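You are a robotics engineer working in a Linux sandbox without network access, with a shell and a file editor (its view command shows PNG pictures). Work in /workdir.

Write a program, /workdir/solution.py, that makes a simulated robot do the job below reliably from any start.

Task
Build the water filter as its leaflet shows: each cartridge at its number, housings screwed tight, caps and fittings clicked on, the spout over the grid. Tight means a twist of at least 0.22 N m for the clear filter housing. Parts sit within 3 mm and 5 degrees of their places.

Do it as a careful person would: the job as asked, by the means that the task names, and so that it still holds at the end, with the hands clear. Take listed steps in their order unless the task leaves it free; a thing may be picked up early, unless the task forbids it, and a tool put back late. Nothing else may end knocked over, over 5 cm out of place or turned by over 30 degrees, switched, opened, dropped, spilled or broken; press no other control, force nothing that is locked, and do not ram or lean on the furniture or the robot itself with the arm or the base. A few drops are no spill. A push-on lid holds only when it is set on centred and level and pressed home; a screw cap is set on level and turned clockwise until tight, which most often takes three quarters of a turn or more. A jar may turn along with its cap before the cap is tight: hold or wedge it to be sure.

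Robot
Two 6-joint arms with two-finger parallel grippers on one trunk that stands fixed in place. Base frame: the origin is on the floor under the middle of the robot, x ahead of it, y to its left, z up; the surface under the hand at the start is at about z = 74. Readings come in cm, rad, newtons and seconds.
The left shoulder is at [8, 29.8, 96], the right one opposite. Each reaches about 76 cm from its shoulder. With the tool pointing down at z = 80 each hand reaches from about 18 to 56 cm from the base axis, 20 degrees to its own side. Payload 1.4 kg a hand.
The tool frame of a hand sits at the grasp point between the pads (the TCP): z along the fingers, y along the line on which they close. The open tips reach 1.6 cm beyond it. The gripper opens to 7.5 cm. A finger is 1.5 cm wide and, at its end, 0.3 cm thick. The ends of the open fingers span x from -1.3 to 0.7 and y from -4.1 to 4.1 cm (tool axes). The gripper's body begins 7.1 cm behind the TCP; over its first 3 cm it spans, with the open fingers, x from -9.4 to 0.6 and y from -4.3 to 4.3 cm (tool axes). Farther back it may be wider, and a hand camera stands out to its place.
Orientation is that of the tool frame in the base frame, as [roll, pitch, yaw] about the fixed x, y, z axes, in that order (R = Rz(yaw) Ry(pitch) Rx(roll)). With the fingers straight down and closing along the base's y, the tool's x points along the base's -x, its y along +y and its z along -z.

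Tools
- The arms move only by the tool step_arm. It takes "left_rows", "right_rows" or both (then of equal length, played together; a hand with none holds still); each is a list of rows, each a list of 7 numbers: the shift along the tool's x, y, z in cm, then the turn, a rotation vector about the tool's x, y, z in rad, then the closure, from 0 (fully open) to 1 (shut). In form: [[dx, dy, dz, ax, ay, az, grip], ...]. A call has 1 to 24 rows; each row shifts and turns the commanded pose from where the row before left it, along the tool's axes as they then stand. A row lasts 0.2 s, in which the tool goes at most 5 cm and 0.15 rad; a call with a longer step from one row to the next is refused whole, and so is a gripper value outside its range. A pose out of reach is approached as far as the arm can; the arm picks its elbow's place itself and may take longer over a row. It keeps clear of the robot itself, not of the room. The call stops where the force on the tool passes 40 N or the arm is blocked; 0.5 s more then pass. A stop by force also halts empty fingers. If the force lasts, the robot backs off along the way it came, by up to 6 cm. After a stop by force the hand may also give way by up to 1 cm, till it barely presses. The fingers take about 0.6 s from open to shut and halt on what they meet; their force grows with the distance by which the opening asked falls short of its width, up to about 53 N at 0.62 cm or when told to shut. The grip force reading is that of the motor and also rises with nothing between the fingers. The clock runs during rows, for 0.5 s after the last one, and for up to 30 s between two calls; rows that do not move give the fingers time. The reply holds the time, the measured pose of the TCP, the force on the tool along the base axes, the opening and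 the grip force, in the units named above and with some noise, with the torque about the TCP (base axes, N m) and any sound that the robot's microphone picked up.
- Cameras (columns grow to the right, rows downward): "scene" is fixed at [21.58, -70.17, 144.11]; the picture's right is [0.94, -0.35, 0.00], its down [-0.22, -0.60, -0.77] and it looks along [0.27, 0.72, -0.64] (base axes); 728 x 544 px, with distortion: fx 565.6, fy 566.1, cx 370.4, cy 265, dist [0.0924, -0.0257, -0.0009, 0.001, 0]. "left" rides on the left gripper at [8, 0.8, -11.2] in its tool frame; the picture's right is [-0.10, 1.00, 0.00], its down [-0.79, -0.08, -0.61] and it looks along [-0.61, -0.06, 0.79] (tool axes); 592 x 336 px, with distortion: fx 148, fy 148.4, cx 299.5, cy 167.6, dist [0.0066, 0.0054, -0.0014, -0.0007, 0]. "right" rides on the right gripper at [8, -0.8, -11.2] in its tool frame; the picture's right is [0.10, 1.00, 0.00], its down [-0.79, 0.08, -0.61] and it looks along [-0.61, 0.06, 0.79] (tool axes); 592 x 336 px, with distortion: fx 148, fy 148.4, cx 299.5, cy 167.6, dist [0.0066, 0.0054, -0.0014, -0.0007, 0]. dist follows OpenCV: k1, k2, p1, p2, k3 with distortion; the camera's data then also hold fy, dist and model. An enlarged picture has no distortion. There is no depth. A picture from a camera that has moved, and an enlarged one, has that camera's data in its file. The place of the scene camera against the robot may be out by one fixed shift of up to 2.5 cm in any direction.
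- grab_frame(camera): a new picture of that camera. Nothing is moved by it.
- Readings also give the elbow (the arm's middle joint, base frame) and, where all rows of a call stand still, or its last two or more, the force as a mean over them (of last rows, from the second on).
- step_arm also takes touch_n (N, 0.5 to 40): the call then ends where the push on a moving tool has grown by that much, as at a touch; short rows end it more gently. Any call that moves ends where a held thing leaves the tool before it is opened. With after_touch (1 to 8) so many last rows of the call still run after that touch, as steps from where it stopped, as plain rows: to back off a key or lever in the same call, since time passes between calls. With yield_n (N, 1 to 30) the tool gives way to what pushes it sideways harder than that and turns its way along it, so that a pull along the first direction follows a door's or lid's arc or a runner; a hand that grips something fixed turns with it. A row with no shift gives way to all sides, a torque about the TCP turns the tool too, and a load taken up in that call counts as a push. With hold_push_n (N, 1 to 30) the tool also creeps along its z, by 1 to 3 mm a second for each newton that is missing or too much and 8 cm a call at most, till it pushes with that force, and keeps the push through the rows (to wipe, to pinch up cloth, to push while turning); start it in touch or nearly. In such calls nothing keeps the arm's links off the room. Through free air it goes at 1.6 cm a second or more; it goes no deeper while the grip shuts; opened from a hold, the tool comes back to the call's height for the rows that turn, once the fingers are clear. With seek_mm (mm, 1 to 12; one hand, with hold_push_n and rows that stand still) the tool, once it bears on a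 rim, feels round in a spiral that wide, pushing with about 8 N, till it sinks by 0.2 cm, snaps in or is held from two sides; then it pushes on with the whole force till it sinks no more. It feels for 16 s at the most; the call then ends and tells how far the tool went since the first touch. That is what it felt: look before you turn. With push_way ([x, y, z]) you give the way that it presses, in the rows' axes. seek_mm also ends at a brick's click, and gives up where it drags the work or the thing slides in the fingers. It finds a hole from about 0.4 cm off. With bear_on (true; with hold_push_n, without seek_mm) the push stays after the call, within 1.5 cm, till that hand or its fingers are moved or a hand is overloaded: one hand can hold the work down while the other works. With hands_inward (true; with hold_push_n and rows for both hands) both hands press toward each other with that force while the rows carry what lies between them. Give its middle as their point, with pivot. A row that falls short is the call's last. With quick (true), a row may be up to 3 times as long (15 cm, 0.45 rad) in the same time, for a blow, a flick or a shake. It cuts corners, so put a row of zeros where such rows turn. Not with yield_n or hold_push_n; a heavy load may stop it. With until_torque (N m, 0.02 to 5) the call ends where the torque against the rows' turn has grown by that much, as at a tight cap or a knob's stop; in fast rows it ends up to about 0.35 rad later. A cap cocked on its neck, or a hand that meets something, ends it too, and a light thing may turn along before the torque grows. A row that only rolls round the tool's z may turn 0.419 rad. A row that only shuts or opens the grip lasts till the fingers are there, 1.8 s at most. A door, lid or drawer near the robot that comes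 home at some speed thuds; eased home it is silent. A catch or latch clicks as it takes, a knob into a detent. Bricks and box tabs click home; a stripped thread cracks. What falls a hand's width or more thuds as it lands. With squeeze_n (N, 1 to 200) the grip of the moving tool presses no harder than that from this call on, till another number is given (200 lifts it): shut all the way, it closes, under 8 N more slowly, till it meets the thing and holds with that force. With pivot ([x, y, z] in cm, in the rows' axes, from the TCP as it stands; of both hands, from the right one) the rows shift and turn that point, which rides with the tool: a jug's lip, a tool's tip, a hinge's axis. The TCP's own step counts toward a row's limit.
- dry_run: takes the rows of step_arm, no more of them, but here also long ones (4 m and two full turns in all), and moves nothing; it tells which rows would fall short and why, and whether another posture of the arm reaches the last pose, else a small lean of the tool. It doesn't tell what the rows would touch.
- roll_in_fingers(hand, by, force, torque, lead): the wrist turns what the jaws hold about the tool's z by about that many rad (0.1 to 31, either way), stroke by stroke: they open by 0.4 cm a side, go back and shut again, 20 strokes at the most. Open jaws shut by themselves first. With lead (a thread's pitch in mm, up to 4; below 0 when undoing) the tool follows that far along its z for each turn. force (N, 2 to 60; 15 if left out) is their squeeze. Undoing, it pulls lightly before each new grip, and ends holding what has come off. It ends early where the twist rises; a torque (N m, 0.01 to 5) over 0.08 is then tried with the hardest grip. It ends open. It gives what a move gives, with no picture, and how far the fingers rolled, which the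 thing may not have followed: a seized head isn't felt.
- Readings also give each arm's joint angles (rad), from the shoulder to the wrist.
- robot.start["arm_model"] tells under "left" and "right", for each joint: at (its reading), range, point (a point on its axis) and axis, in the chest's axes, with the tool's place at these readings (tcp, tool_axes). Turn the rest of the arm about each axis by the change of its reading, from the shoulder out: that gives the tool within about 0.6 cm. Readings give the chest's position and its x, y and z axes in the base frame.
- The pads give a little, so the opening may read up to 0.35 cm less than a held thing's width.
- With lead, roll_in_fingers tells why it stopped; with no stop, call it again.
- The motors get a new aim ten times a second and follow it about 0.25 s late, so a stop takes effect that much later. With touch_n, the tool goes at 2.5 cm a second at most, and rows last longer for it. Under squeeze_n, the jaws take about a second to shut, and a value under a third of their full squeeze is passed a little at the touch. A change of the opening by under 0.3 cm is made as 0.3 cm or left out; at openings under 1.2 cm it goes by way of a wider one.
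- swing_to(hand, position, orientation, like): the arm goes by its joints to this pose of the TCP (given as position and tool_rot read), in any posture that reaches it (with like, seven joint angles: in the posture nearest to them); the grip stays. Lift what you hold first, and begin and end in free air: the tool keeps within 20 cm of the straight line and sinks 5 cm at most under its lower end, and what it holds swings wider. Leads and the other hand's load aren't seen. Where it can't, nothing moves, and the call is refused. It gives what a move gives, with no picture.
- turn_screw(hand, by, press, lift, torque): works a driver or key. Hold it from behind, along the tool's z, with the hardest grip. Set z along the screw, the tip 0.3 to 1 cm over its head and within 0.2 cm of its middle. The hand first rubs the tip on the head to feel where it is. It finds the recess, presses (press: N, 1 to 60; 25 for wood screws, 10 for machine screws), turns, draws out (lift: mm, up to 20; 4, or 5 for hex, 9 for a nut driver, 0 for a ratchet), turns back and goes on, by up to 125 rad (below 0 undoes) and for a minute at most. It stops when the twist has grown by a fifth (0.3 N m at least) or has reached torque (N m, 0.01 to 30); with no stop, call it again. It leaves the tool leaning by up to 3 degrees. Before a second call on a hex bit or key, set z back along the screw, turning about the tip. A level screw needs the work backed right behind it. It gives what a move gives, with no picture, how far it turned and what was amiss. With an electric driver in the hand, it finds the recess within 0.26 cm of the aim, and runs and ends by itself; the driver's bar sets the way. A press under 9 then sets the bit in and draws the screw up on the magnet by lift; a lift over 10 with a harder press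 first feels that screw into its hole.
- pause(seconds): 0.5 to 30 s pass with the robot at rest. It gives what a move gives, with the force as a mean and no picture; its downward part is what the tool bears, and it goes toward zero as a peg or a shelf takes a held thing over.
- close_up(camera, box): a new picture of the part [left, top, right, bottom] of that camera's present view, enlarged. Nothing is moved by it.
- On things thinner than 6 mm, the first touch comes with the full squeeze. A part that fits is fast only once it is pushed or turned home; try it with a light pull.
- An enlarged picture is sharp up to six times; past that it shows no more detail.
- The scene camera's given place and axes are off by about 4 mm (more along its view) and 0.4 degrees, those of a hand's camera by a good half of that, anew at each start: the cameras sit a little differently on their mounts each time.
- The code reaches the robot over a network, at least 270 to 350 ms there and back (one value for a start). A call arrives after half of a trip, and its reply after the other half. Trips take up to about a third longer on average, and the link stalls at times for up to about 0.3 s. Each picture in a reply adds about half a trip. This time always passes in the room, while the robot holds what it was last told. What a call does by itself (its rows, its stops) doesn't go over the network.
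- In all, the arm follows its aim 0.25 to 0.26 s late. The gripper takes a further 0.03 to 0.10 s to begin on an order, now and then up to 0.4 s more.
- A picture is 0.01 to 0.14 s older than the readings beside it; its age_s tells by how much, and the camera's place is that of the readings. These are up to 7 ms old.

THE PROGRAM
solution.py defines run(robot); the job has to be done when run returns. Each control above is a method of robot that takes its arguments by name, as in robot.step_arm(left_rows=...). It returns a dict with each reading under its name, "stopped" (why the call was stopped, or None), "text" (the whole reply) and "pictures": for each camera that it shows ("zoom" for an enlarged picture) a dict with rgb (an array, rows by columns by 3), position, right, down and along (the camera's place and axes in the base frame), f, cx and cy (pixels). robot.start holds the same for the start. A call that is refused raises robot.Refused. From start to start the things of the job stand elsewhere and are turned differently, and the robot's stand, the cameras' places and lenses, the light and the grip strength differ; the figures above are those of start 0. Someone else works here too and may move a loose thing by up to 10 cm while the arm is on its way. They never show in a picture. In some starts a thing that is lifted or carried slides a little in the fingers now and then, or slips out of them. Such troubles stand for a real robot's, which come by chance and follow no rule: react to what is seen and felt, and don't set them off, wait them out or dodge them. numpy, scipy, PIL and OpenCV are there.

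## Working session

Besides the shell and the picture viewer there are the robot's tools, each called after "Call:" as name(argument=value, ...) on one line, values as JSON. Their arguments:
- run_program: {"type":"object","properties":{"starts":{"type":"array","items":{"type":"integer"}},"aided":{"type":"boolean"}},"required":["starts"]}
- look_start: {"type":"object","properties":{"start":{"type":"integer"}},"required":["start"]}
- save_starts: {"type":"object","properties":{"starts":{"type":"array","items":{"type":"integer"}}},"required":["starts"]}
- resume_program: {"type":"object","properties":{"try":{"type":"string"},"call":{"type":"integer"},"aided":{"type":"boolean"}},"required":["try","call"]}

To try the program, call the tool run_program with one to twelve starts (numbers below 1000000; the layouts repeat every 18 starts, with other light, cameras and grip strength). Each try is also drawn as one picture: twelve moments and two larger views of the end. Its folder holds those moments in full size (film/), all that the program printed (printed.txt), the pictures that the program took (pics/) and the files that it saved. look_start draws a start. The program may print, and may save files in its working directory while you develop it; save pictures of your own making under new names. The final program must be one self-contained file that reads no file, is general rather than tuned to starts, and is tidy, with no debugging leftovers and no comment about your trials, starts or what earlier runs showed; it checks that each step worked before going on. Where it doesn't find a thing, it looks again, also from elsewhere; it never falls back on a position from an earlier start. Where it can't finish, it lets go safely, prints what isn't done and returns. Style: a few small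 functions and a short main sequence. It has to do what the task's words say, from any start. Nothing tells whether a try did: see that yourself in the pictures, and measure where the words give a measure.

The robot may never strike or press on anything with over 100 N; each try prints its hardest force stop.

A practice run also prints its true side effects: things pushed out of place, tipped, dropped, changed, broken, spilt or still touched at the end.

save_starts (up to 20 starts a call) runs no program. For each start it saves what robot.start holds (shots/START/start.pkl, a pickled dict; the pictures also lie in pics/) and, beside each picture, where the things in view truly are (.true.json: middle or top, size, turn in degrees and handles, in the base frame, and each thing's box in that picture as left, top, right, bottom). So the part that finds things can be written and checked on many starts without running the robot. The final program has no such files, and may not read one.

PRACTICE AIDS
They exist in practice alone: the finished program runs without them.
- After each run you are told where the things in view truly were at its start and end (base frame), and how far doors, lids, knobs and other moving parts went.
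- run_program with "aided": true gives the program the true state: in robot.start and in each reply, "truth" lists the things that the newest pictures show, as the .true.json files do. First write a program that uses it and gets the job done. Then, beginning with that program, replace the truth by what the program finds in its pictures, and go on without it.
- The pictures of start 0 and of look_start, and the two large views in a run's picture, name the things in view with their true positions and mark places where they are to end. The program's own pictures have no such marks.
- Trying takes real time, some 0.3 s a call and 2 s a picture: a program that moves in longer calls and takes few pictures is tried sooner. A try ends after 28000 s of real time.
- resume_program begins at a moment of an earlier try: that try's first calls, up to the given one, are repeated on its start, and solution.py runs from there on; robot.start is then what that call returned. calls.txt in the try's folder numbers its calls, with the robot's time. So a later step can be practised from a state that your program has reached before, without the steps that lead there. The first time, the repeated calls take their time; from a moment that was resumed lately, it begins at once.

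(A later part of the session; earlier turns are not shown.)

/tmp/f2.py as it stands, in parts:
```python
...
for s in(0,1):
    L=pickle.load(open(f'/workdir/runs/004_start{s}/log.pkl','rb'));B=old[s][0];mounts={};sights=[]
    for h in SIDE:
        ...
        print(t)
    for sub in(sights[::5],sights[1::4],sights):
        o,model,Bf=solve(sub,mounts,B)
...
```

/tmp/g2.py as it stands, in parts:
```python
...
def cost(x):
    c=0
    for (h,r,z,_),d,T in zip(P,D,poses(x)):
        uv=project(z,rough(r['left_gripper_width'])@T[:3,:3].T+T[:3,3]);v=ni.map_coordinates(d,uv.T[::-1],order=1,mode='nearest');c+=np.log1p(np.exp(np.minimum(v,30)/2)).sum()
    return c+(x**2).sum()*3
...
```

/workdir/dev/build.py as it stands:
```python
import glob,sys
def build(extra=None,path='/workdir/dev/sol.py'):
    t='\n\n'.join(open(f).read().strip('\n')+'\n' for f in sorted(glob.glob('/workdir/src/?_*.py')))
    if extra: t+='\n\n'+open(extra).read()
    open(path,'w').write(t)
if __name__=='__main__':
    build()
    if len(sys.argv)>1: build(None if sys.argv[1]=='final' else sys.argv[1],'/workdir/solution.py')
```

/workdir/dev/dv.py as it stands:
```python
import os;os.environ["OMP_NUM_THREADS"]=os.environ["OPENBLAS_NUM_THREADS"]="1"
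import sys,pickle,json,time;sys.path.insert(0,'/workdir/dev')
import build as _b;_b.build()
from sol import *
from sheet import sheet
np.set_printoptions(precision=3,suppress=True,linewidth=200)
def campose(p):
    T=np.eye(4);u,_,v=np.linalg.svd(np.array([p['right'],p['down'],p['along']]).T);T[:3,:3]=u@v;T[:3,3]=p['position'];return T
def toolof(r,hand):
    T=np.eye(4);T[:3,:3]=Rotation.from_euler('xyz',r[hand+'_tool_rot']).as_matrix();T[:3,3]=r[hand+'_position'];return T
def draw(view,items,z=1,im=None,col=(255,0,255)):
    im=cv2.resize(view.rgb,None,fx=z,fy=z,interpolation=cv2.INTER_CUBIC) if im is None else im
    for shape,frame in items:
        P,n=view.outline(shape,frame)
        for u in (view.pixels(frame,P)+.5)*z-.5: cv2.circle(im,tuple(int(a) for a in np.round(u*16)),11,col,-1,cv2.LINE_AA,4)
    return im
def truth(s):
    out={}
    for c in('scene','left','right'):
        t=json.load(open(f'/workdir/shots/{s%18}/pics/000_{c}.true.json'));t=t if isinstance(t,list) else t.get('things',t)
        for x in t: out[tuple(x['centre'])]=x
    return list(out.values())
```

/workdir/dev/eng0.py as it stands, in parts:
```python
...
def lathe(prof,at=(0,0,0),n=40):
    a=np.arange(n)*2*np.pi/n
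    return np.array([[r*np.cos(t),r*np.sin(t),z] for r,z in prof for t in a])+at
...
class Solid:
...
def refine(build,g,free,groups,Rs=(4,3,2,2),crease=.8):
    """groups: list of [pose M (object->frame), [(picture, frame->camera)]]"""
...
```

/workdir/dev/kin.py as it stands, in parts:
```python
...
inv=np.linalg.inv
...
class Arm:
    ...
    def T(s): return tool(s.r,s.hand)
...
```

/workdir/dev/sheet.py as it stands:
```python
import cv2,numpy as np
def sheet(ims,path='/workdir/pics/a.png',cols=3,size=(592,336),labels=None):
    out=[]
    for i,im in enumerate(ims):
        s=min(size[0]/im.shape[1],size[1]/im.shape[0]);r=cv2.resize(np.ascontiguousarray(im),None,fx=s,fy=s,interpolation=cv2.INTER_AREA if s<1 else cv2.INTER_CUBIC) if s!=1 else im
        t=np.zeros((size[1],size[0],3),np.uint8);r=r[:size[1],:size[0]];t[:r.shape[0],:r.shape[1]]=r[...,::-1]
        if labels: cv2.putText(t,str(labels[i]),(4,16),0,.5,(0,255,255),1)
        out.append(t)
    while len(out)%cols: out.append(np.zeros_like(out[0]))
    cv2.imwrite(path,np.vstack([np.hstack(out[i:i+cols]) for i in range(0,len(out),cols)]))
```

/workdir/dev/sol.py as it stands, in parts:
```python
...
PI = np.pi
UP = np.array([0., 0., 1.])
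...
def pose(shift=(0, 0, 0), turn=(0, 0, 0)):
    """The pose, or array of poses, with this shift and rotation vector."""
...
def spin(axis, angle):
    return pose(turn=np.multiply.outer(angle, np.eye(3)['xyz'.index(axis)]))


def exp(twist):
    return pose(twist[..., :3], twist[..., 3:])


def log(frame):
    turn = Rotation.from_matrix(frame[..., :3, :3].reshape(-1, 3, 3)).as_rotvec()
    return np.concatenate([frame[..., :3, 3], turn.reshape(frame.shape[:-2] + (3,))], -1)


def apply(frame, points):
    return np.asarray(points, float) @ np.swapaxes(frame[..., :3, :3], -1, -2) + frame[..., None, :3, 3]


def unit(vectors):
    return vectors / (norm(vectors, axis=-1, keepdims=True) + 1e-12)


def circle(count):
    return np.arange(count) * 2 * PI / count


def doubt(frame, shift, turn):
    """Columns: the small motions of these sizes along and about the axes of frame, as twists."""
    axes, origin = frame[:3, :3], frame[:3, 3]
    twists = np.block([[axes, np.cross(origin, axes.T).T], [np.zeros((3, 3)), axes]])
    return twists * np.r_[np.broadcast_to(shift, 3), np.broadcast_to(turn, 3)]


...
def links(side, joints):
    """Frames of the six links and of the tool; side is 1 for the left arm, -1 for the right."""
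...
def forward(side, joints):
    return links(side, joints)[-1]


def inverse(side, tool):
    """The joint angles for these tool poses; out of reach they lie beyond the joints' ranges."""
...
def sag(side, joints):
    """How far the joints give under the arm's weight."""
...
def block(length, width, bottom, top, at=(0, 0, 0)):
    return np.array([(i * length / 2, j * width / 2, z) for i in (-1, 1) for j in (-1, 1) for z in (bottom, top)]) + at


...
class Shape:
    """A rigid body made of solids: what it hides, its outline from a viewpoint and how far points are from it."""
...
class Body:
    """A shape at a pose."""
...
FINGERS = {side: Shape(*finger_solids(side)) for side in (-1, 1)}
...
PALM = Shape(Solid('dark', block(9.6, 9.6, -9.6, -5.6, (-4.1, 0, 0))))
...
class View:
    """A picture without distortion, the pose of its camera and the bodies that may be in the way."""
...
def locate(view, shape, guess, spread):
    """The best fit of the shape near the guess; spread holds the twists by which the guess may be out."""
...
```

View /workdir/pics/a.png

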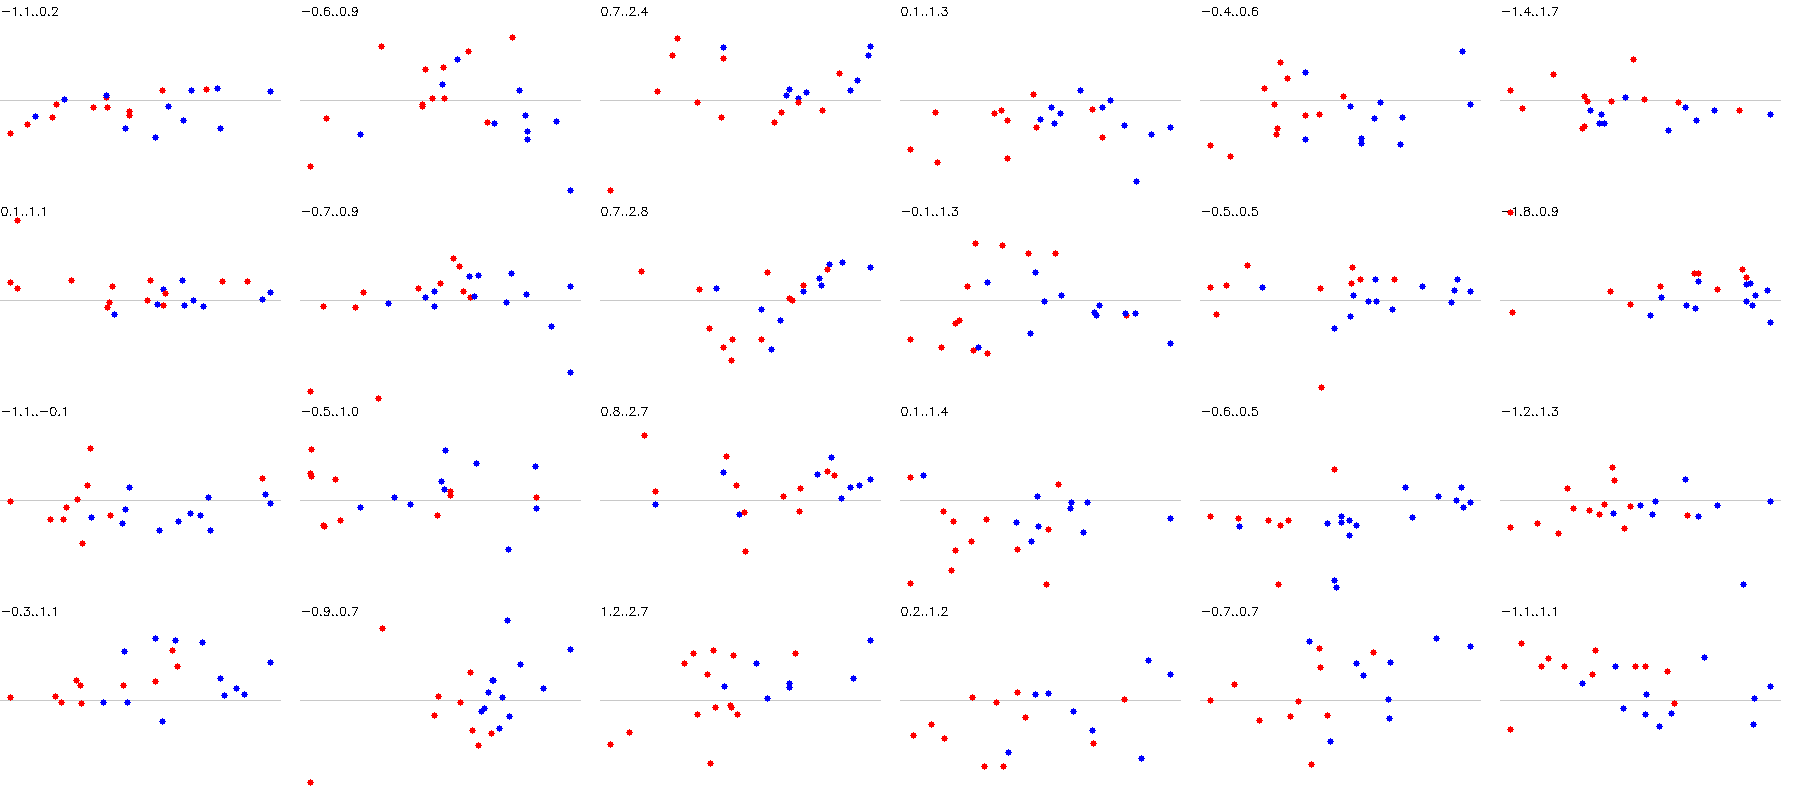

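```bash
cd /workdir/dev; cat > /tmp/p0.py <<'E'
exec(open('/workdir/dev/dv.py').read())
ims=[];lab=[]
for s in(0,1):
    L=pickle.load(open(f'/workdir/runs/005_start{s}/log.pkl','rb'))
    for i,v in enumerate(L['views']):
        if v['hand']!='scene' and any(k in v['name'] for k in sys.argv[1:]): ims.append(v['zoom']['rgb'][:,90:500]);lab.append(f'{s}.{i}')
sheet(ims[:20],cols=5,size=(410,335),labels=lab)
E
python /tmp/p0.py elbow knob cap grid
```

```text
(no output)
```

View /workdir/pics/a.png

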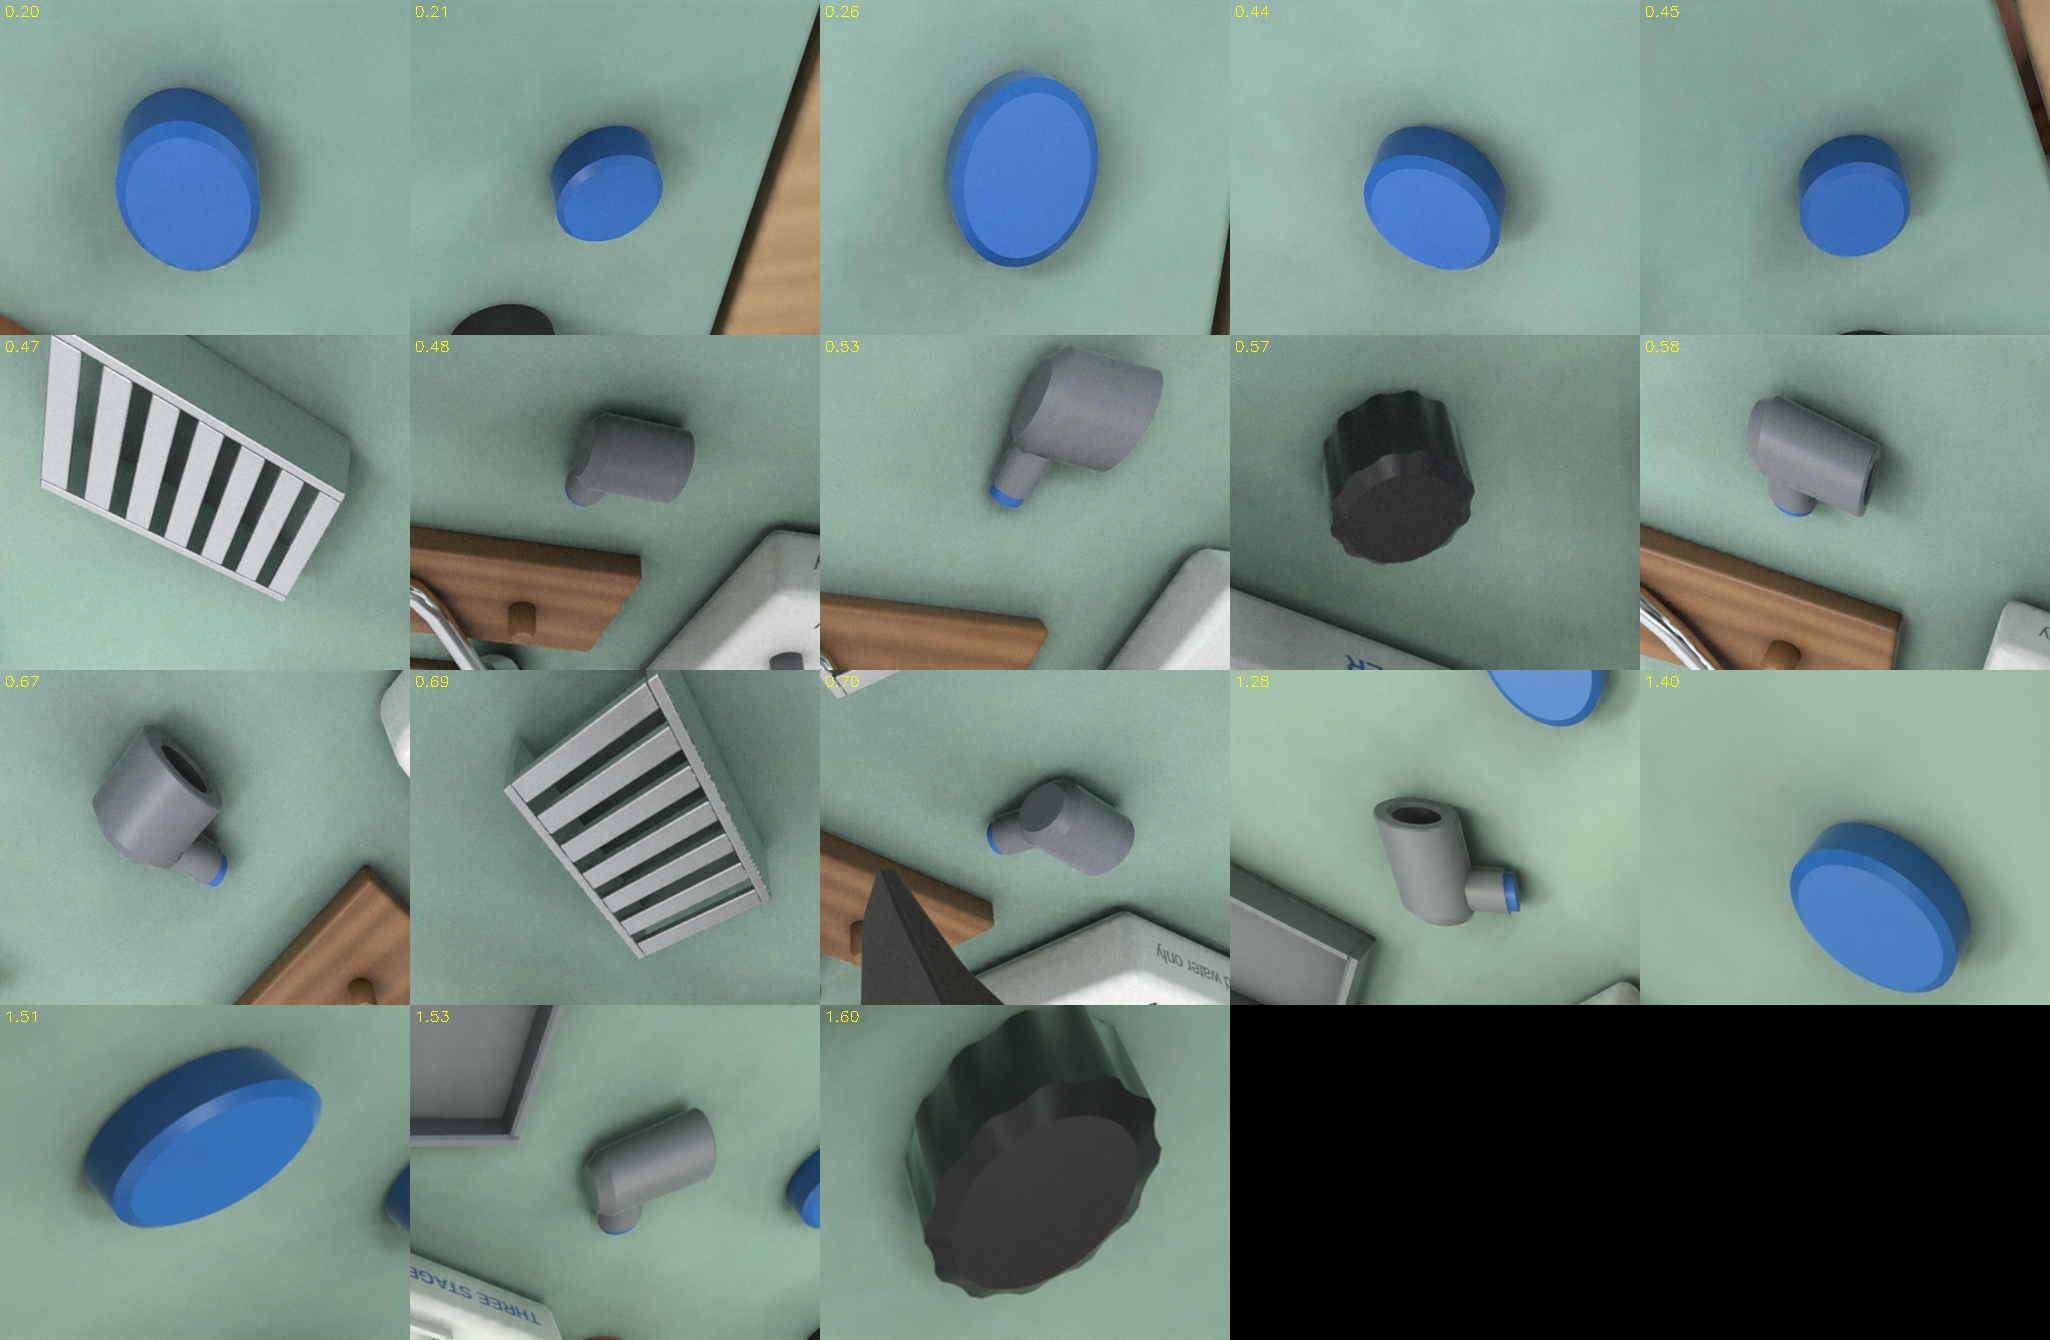

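```bash
cd /workdir/dev; cat > geo.py <<'E'
exec(open('/workdir/dev/dv.py').read())
import eng0
SIDE={'left':1,'right':-1}
CAL=pickle.load(open('/workdir/dev/cal2.pkl','rb'))
def tube(centre,bend,r,angles):
    cuts=apply(centre@spin('z',angles),apply(pose((bend,0,0),(PI/2,0,0)),lathe((r,0),sides=12)))
    return [(np.vstack([a,b]),None,unit(b.mean(0)-a.mean(0))) for a,b in zip(cuts,cuts[1:])]
M={}
M['cap']=(dict(r=1.5,h=1.4,h1=1.2,r2=1.3),['r'],lambda g:[(lathe((g['r'],0),(g['r'],g['h1']),(g['r2'],g['h'])),)])
M['knob']=(dict(r=1.47,h=2.4,h1=2.1,r2=1.1),['h'],lambda g:[(lathe((g['r'],0),(g['r'],g['h1']),(g['r2'],g['h'])),)])
M['cartridge']=(dict(r=1.87,h=9.4,h1=9.3,r2=1.8,nr=.6,n1=10.05,n2=.45,H=10.3),['H'],lambda g:[(lathe((g['r'],0),(g['r'],g['h1']),(g['r2'],g['h'])),),(lathe((g['nr'],g['h']),(g['nr'],g['n1']),(g['n2'],g['H']),sides=24),)])
M['elbow']=(dict(r=1.2,h1=2.9,r2=.85,h=3.3,b=.7,pz=2.2,pr=.65,pl=2.3,tr=.55,tl=2.6),['r'],lambda g:[(lathe((g['r'],0),(g['r'],g['h1']),(g['r2'],g['h'])),lathe((g['b'],0),(g['b'],1.4))),
   (apply(pose((0,0,g['pz']),(0,PI/2,0)),lathe((g['pr'],.5),(g['pr'],g['pl']),sides=24)),),(apply(pose((0,0,g['pz']),(0,PI/2,0)),lathe((g['tr'],g['pl']),(g['tr'],g['tl']),sides=24)),)])
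M['dish']=(dict(l=8.5,w=5.5,h=1.6,t=.25,f=.2),['l'],lambda g:[(block(g['l'],g['w'],0,g['h']),block(g['l']-2*g['t'],g['w']-2*g['t'],g['f'],g['h']))])
M['grid']=(dict(l=7.7,w=4.7,h=2.3,t=.25,sw=.6,sp=1.18,st=.2,sh=2.3),['l'],lambda g:[(block(g['l'],g['t'],0,g['h'],(0,k*(g['w']-g['t'])/2,0)),) for k in(-1,1)]+[(block(g['sw'],g['w']-2*g['t'],g['sh']-g['st'],g['sh'],(k*g['sp'],0,0)),) for k in range(-3,4)])
M['ring']=(dict(R=2.7,r=.25),['R'],lambda g:tube(pose((0,0,.25)),g['R'],g['r'],np.linspace(0,2*PI,25)))
M['housing']=(dict(r=2.9,a=1.8,i=2.45,t=2.75,b0=9.1,b1=10.7,r2=2.9,d=2.0,d1=11.,H=11.6),['H'],lambda g:[(lathe((g['r'],0),(g['r'],g['a'])),lathe((g['i'],0),(g['i'],g['a']))),(lathe((g['r2'],g['b0']),(g['r2'],g['b1'])),lathe((g['t'],g['b0']),(g['t'],g['b1']))),
   (lathe((g['t'],g['a']),(g['t'],g['d1']),(g['d'],g['H'])),None,None,'clear')])
M['spout']=(dict(r=1.65,h=2.4,c=.7,ch=3.3,s=.5,z=9.,R=3.6,a=2.8,b=.7),['s'],lambda g:[(lathe((g['r'],0),(g['r'],g['h']),(g['c'],g['ch'])),lathe((g['b'],0),(g['b'],1.4))),(lathe((g['s'],g['ch']),(g['s'],g['z']),sides=12),None,UP)]+tube(pose((g['R'],0,g['z']),(PI/2,0,0)),g['R'],g['s'],PI-np.linspace(0,g['a'],11)))
def shape(spec):
    out=[]
    for s in spec:
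        x=Solid('clear' if len(s)>3 else 'grey',s[0],s[1] if len(s)>1 else None)
        if len(s)>2 and s[2] is not None: x.edges=x.edges[abs(x.edges[:,1]@s[2])>.9]
        out.append(x)
    return Shape(*out)
def old(spec):
    out=[]
    for s in spec:
        x=eng0.Solid(s[0],s[1] if len(s)>1 else None,True if len(s)<3 or s[2] is None else (lambda E:abs(E[:,1]@s[2])>.9))
        if len(s)>3: x.planes=np.array([[0,0,1,1e3]])
        out.append(x)
    return out
def views(name,runs):
    for run,s in runs:
        L=pickle.load(open(f'/workdir/runs/{run}_start{s}/log.pkl','rb'))
        for i,v in enumerate(L['views']):
            if v['hand'] in SIDE and name in v['name']:
                h=v['hand'];q=inverse(SIDE[h],toolof(v['r'],h));T=forward(SIDE[h],q+sag(SIDE[h],q)+CAL[s][h][0])
                yield s,i,v,View(v['zoom'],T@CAL[s][h][1],[Body(FINGERS[k],T@pose((0,k*3.75,0))) for k in(-1,1)]+[Body(PALM,T)])
ELB={0:(40.6,-20.2),1:(31.5,5)}
if __name__=='__main__':
  ims=[]
  for name in sys.argv[1:]:
    g,fixed,build=M[name];S=shape(build(g));G=[];info=[]
    for s,i,v,V in views(name,[('005',0),('005',1)]):
        ray=V.camera[:3,:3]@np.r_[(V.size/2-V.centre)/V.focal,1];eye=V.camera[:3,3]
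        if name=='elbow': t=dict(centre=eye+ray*(75.2-eye[2])/ray[2],tilt=90,yaw=0)
        else: t=min([t for t in truth(s) if name in t['name']],key=lambda t:norm(np.cross(unit(ray),t['centre']-eye)))
        if t['tilt']<10: c=[pose(t['centre'])@spin('z',np.radians(t['yaw'])+a)@pose(-S.middle) for a in([0,PI/2] if name in('dish','grid') else [0])];sp=(.5,.5,.15),(.01,.01,.03)
        else: c=[pose(t['centre'])@spin('z',a)@spin('x',k*PI/2)@(spin('z',-k*.2) if name=='elbow' else np.eye(4))@pose(-S.middle) for a in circle(12) for k in((1,) if name=='housing' else(1,-1))];sp=(.7,.7,.3),((.01,.01,.2) if name=='housing' else (.08,.08,.2))
        f=max((locate(V,S,F,doubt(inv(F)@pose(t['centre']),*sp)) for F in c),key=lambda f:f.found*f.support)
        if f.support>.25: G.append([inv(V.camera)@f.frame,[(v['zoom'],np.eye(4))]]);info.append((s,V,t,f.support))
    print(name,np.round([x[3] for x in info],2))
    g=eng0.refine(lambda g:old(build(g)),g,[k for k in g if k not in fixed],G,(6,5,4,4,3,3),crease=.85)
    S=shape(build(g));P=[apply(x[1].camera@y[0],[S.middle])[0] for x,y in zip(info,G)]
    print(' off truth',np.array([p-x[2]['centre'] for p,x in zip(P,info)]).round(2).tolist(),'\n depth ratio',np.median([norm(p-x[1].camera[:3,3])/norm(x[2]['centre']-x[1].camera[:3,3]) for p,x in zip(P,info)]).round(3))
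    if name in('elbow','spout'): print(' rot',np.array([(x[1].camera@y[0])[2,:3] for x,y in zip(info,G)]).round(2).tolist())
    for x,y in list(zip(info,G))[::max(1,len(G)//4)][:4]: ims.append(draw(x[1],[(S,x[1].camera@y[0])])[:,46:546])
  sheet(ims,cols=4,size=(500,335))
E
time python geo.py cap knob cartridge elbow dish
```

```text
cap [0.91 0.92 0.88 0.9  0.89 0.91 0.91]
rms 0.27 {'r': 1.5, 'h': 1.372, 'h1': 1.154, 'r2': 1.304}
 off truth [[-0.16, 1.04, -0.5], [-0.4, 1.35, -0.52], [-0.41, 1.28, -0.52], [-0.18, 0.99, -0.6], [-0.47, 1.27, -0.54], [-0.71, 1.09, -0.61], [-0.08, 0.82, -0.37]] 
 depth ratio 1.008
knob [0.64 0.55]
rms 0.57 {'r': 1.515, 'h': 2.4, 'h1': 2.039, 'r2': 1.208}
 off truth [[0.83, 0.99, -0.71], [0.89, 0.5, -0.51]] 
 depth ratio 1.052
cartridge [0.79 0.77 0.68 0.67 0.7  0.7  0.67 0.76 0.59 0.76 0.78 0.77 0.7  0.7  0.71 0.65 0.75 0.72 0.9  0.71]
rms 0.31 {'r': 1.9, 'h': 9.41, 'h1': 9.235, 'r2': 1.9, 'nr': 0.673, 'n1': 10.083, 'n2': 0.551, 'H': 10.3}
 off truth [[-0.26, 1.35, -0.44], [0.01, 1.16, -0.54], [-0.12, 1.31, -0.57], [-0.31, 1.41, -0.59], [-0.16, 1.07, -0.34], [0.05, 0.95, -0.42], [-0.12, 1.33, -0.54], [-0.15, 1.05, -0.41], [-0.32, 1.19, -0.45], [-0.36, 1.36, -0.56], [-0.05, 1.14, -0.61], [-0.7, 1.42, -0.48], [-0.43, 1.14, -0.61], [-0.59, 1.45, -0.66], [-0.58, 1.27, -0.34], [-0.36, 1.07, -0.48], [-0.11, 1.25, -0.48], [-0.57, 1.22, -0.44], [-0.75, 1.43, -0.59], [-0.54, 1.15, -0.66]] 
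 depth ratio 1.0
elbow [0.49 0.38 0.53 0.53 0.51 0.48 0.57]
rms 0.51 {'r': 1.2, 'h1': 2.85, 'r2': 0.858, 'h': 3.232, 'b': 0.691, 'pz': 2.159, 'pr': 0.674, 'pl': 2.28, 'tr': 0.596, 'tl': 2.56}
 off truth [[-1.98, -0.67, 0.76], [-1.51, 0.49, 0.01], [-0.54, -1.06, -0.27], [-0.48, -0.94, -1.31], [-0.45, 0.77, -0.47], [0.87, -0.65, -0.69], [-0.08, 1.11, -0.36]] 
 depth ratio 1.02
 rot [[-0.21, -0.96, 0.18], [-0.34, -0.94, 0.04], [-0.26, 0.97, -0.0], [-0.32, 0.95, 0.08], [-0.16, 0.97, 0.2], [-0.32, 0.94, -0.1], [-0.23, 0.97, -0.05]]
dish [0.73 0.61 0.61 0.57]
rms 0.37 {'l': 8.5, 'w': 5.557, 'h': 1.57, 't': 0.213, 'f': 0.238}
 off truth [[0.53, 0.63, -0.79], [0.51, 0.91, -0.69], [0.28, 0.88, -0.77], [0.43, 0.99, -0.65]] 
 depth ratio 1.045
real	0m26.209s
user	0m25.809s
sys	0m0.364s
```

View /workdir/pics/a.png

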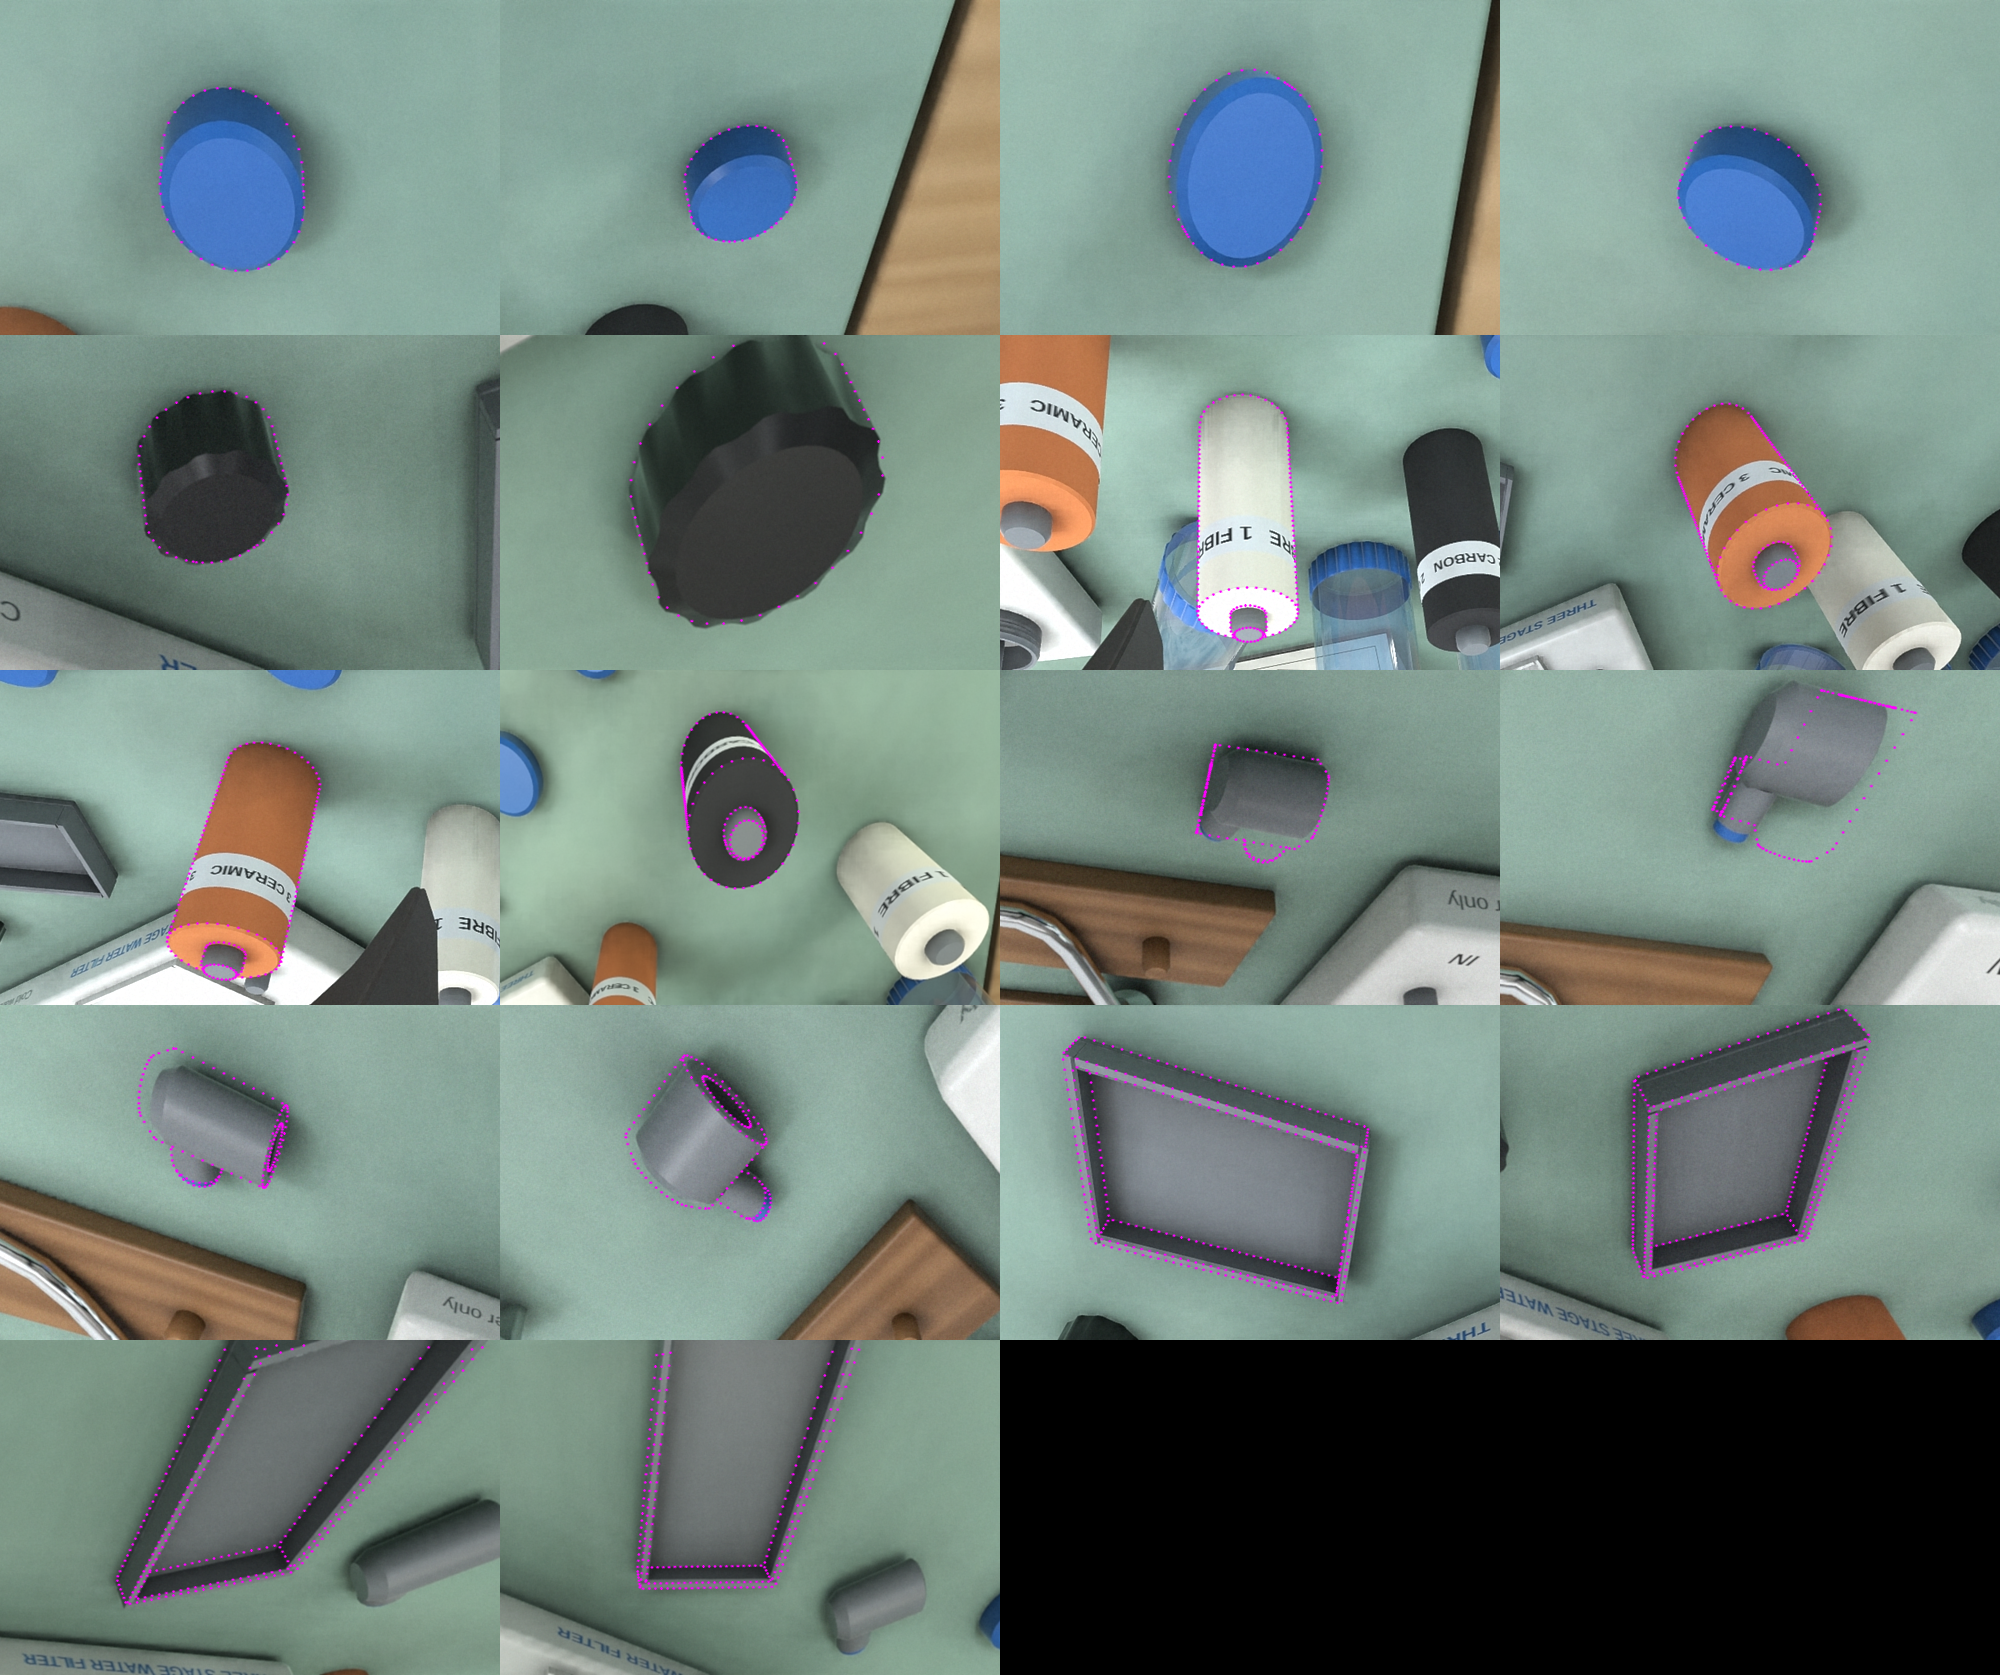

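```bash
cd /workdir/dev; cat > /tmp/f4.py <<'E'
exec(open('/workdir/dev/dv.py').read())
SIDE={'left':1,'right':-1}
CAL=pickle.load(open('/workdir/dev/cal2.pkl','rb'))
def solve(sights,mounts,B0,extra):
    def model(x,h,q):
        k=3+12*(h=='right');F=links(SIDE[h],q+x[k:k+6]);T=F[-1].copy();e=x[28:]
        T[:,:3,3]+=F[1][:,:3,2]*e[0]+F[2][:,:3,0]*e[1]+F[3][:,:3,0]*e[2]+F[5][:,:3,0]*e[3]+F[0][:,:3,0]*e[4]+[0,SIDE[h]*e[5],0]
        return T@mounts[h]@exp(x[k+6:k+12])
    def base(x): return pose((x[0],x[1],x[27]))@B0@spin('z',x[2])
    def res(x):
        out=[]
        for h in SIDE:
            q,M,W=(np.array(a) for a in zip(*[s[1:] for s in sights if s[0]==h]));M=M.copy();M[:,:3,3]*=1+x[34]
            out.append((W@log(inv(base(x))@model(x,h,q)@M)[...,None]).ravel())
        return np.r_[np.concatenate(out),x/np.r_[9,9,1,np.tile([.02,.02,.02,.05,.04,.04,.05,.05,.1,.004,.004,.004],2),extra]]
    o=least_squares(res,np.zeros(35),loss='soft_l1',f_scale=2)
    return o,model,base(o.x)
z=1e-4
for s in(0,1):
    c=CAL[s]
    for extra in([z]*7+[z/10],[2]+[z]*6+[z/10],[2]+[z]*6+[.03],[2]+[.5]*6+[.03]):
        o,model,Bf=solve(c['sights'],c['mounts'],c['base'],extra)
        print(s,'cost',o.cost.round(1),Bf[:3,3],np.degrees(log(Bf)[5]).round(2),o.x[27:],'\n  ',np.degrees(o.x[3:9]).round(1),o.x[9:15],np.degrees(o.x[15:21]).round(1),o.x[21:27])
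E
python /tmp/f4.py
```

```text
0 cost 81.0 [48.963  2.965 76.8  ] 1.7 [ 0. -0.  0.  0.  0.  0. -0.  0.] 
   [ 1.  -0.4  0.3 -0.8 -2.   0.1] [-0.005 -0.087  0.159  0.001 -0.003 -0.002] [ 1.6 -0.1 -0.6 -4.2 -0.3 -1.7] [ 0.019 -0.057  0.11   0.001 -0.001 -0.003]
0 cost 68.1 [48.959  2.978 77.294] 1.72 [ 0.494  0.     0.     0.     0.     0.    -0.     0.   ] 
   [ 1.  -0.5 -0.5  0.1 -2.   0.1] [-0.006 -0.03   0.095  0.001 -0.003 -0.002] [ 1.6 -0.2 -1.3 -3.3 -0.3 -1.8] [ 0.016  0.007  0.048  0.001 -0.001 -0.003]
0 cost 66.4 [49.017  2.98  77.248] 1.72 [ 0.448  0.     0.     0.     0.     0.    -0.     0.002] 
   [ 1.  -0.5 -0.5  0.1 -2.   0.2] [-0.002 -0.028  0.07   0.002 -0.003 -0.002] [ 1.6 -0.2 -1.3 -3.3 -0.4 -1.8] [ 0.015  0.006  0.022  0.001 -0.001 -0.003]
0 cost 54.9 [49.127  2.961 77.253] 1.71 [ 0.453  0.002  0.107 -0.082  0.034  0.039 -0.165  0.001] 
   [ 1.2 -0.5 -0.4  0.1 -1.9  0.4] [-0.002 -0.022  0.055  0.001 -0.004 -0.002] [ 1.3 -0.3 -1.2 -3.4 -0.4 -2. ] [ 0.004  0.029 -0.031 -0.    -0.001 -0.001]
1 cost 140.0 [43.711 -7.    76.8  ] 1.63 [ 0. -0.  0.  0.  0.  0. -0.  0.] 
   [ 1.   0.1  0.1  0.5 -2.1  2. ] [-0.045 -0.035  0.11   0.    -0.002  0.003] [ 2.1 -0.  -0.2 -3.2  1.   1.5] [ 0.007  0.004 -0.117 -0.006 -0.003 -0.003]
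1 cost 132.7 [43.73  -7.008 77.242] 1.64 [ 0.442  0.     0.     0.    -0.     0.    -0.     0.   ] 
   [ 1.  -0.  -0.7  1.4 -2.1  2. ] [-0.046  0.001  0.07   0.    -0.002  0.003] [ 2.1 -0.2 -0.9 -2.3  1.   1.5] [ 0.001  0.035 -0.136 -0.007 -0.003 -0.002]
1 cost 128.8 [43.826 -6.993 77.195] 1.69 [ 0.395  0.     0.     0.    -0.     0.    -0.     0.004] 
   [ 1.1 -0.  -0.6  1.4 -2.1  2.1] [-0.03   0.005  0.034  0.    -0.002  0.002] [ 2.  -0.1 -1.1 -2.3  1.   1.3] [-0.009  0.025 -0.177 -0.006 -0.003 -0.001]
1 cost 121.0 [43.664 -6.992 77.199] 1.67 [ 0.399 -0.069  0.023  0.089 -0.155 -0.125 -0.245 -0.002] 
   [ 1.2 -0.1 -0.5  1.3 -2.1  2.2] [-0.024 -0.013  0.124 -0.    -0.002  0.001] [ 1.9 -0.2 -0.9 -2.4  0.9  1.2] [-0.021  0.025 -0.084 -0.007 -0.003 -0.   ]
```

```bash
cd /workdir/dev; sed -i 's/B=old\[s\]\[0\];/B=pose((0,0,.45))@old[s][0];/; s/for sub in(sights\[::5\],sights\[1::4\],sights)/for sub in(sights,)/' /tmp/f2.py; OMP_NUM_THREADS=1 python /tmp/f2.py | grep -v '^0\.'; sed -i "s/print(' off truth',np.array(\[p-x\[2\]\['centre'\] for p,x in zip(P,info)\]).round(2).tolist(),/print(' off truth',[(x[0],*np.round(p[:2]).astype(int).tolist(),(p-x[2]['centre']).round(2).tolist()) for p,x in zip(P,info)][:8],/" geo.py; python geo.py cap grid ring housing spout
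```

```text
44 [48.958  2.976] 1.72 rms [0.073 0.074 0.08  0.184 0.212 0.181] 
   [ 1.  -0.5 -0.4  0.  -2.   0.1] [-0.006 -0.034  0.101  0.001 -0.003 -0.002] [ 1.6 -0.2 -1.3 -3.4 -0.3 -1.7] [ 0.016  0.001  0.052  0.001 -0.001 -0.003]
44 [43.73  -7.009] 1.64 rms [0.122 0.104 0.125 0.352 0.386 0.221] 
   [ 1.  -0.  -0.6  1.3 -2.   2. ] [-0.048 -0.002  0.074  0.001 -0.002  0.004] [ 2.1 -0.2 -0.9 -2.3  1.   1.5] [ 0.001  0.036 -0.135 -0.007 -0.003 -0.002]
cap [0.93 0.95 0.89 0.94 0.93 0.36 0.92]
rms 0.28 {'r': 1.5, 'h': 1.371, 'h1': 1.155, 'r2': 1.303}
 off truth [(0, 32, 29, [-0.13, 1.04, -0.09]), (0, 40, 39, [-0.37, 1.35, -0.11]), (0, 40, 39, [-0.41, 1.28, -0.06]), (0, 32, 29, [-0.13, 1.03, -0.18]), (0, 40, 39, [-0.42, 1.31, -0.12]), (1, 26, 26, [-0.53, 0.76, 0.36]), (1, 27, 10, [0.02, 0.88, 0.05])] 
 depth ratio 0.995
grid [0.53 0.78]
rms 0.27 {'l': 7.7, 'w': 4.724, 'h': 2.284, 't': 0.259, 'sw': 0.696, 'sp': 1.174, 'st': 0.007, 'sh': 2.286}
 off truth [(0, 34, -31, [1.38, -0.39, -0.21]), (0, 34, -30, [1.8, 0.71, -0.3])] 
 depth ratio 1.055
ring [0.57 0.62 0.56 0.58 0.52 0.56 0.62 0.59 0.53 0.57]
rms 0.53 {'R': 2.7, 'r': 0.272}
 off truth [(0, 58, -19, [1.2, 1.47, -0.18]), (0, 59, -27, [1.48, 1.56, -0.18]), (0, 58, -19, [1.3, 1.48, -0.08]), (0, 59, -27, [1.55, 1.58, -0.04]), (0, 60, -35, [1.71, 1.69, 0.05]), (0, 58, -19, [1.28, 1.67, -0.01]), (1, 53, -26, [0.86, 1.5, -0.13]), (1, 53, -35, [1.31, 1.5, -0.19])] 
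 depth ratio 1.027
housing [0.5  0.46 0.47 0.51 0.48 0.5  0.49 0.46 0.45 0.47 0.46 0.46 0.47]
rms 0.46 {'r': 2.857, 'a': 1.726, 'i': 2.472, 't': 2.848, 'b0': 9.047, 'b1': 10.607, 'r2': 2.86, 'd': 2.036, 'd1': 11.02, 'H': 11.6}
 off truth [(0, 55, 32, [-0.52, 1.72, 0.16]), (0, 56, 40, [-0.78, 1.64, 0.21]), (0, 54, 23, [-0.76, 2.12, 0.01]), (0, 56, 32, [-0.48, 1.76, 0.18]), (0, 56, 40, [-0.73, 1.68, 0.22]), (0, 55, 22, [-0.33, 1.21, 0.35]), (1, 52, 23, [-0.66, 1.92, -0.02]), (1, 51, 30, [-0.92, 1.82, 0.05])] 
 depth ratio 0.977
spout [0.58 0.75 0.55 0.78 0.69 0.71 0.43 0.54 0.79]
rms 0.57 {'r': 1.706, 'h': 2.584, 'c': 0.72, 'ch': 3.389, 's': 0.5, 'z': 8.973, 'R': 3.801, 'a': 2.748, 'b': 0.7}
 off truth [(0, 52, -22, [2.19, 1.66, -1.87]), (0, 52, -22, [2.33, 1.14, -0.66]), (0, 52, -22, [2.3, 1.67, -1.67]), (0, 51, -22, [1.85, 1.15, -0.48]), (1, 42, -25, [1.89, 1.11, -0.73]), (1, 41, -26, [1.01, 0.92, -0.16]), (1, 42, -27, [1.76, 0.08, -0.15]), (1, 42, -26, [1.45, 0.18, -1.38])] 
 depth ratio 1.056
 rot [[-0.11, 0.99, -0.03], [0.01, 1.0, -0.09], [0.01, 0.98, -0.2], [0.01, 0.99, -0.1], [-0.11, 0.99, -0.04], [-0.02, 1.0, 0.06], [0.12, 0.99, -0.04], [-0.19, 0.98, -0.06], [-0.12, 0.99, -0.03]]
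```

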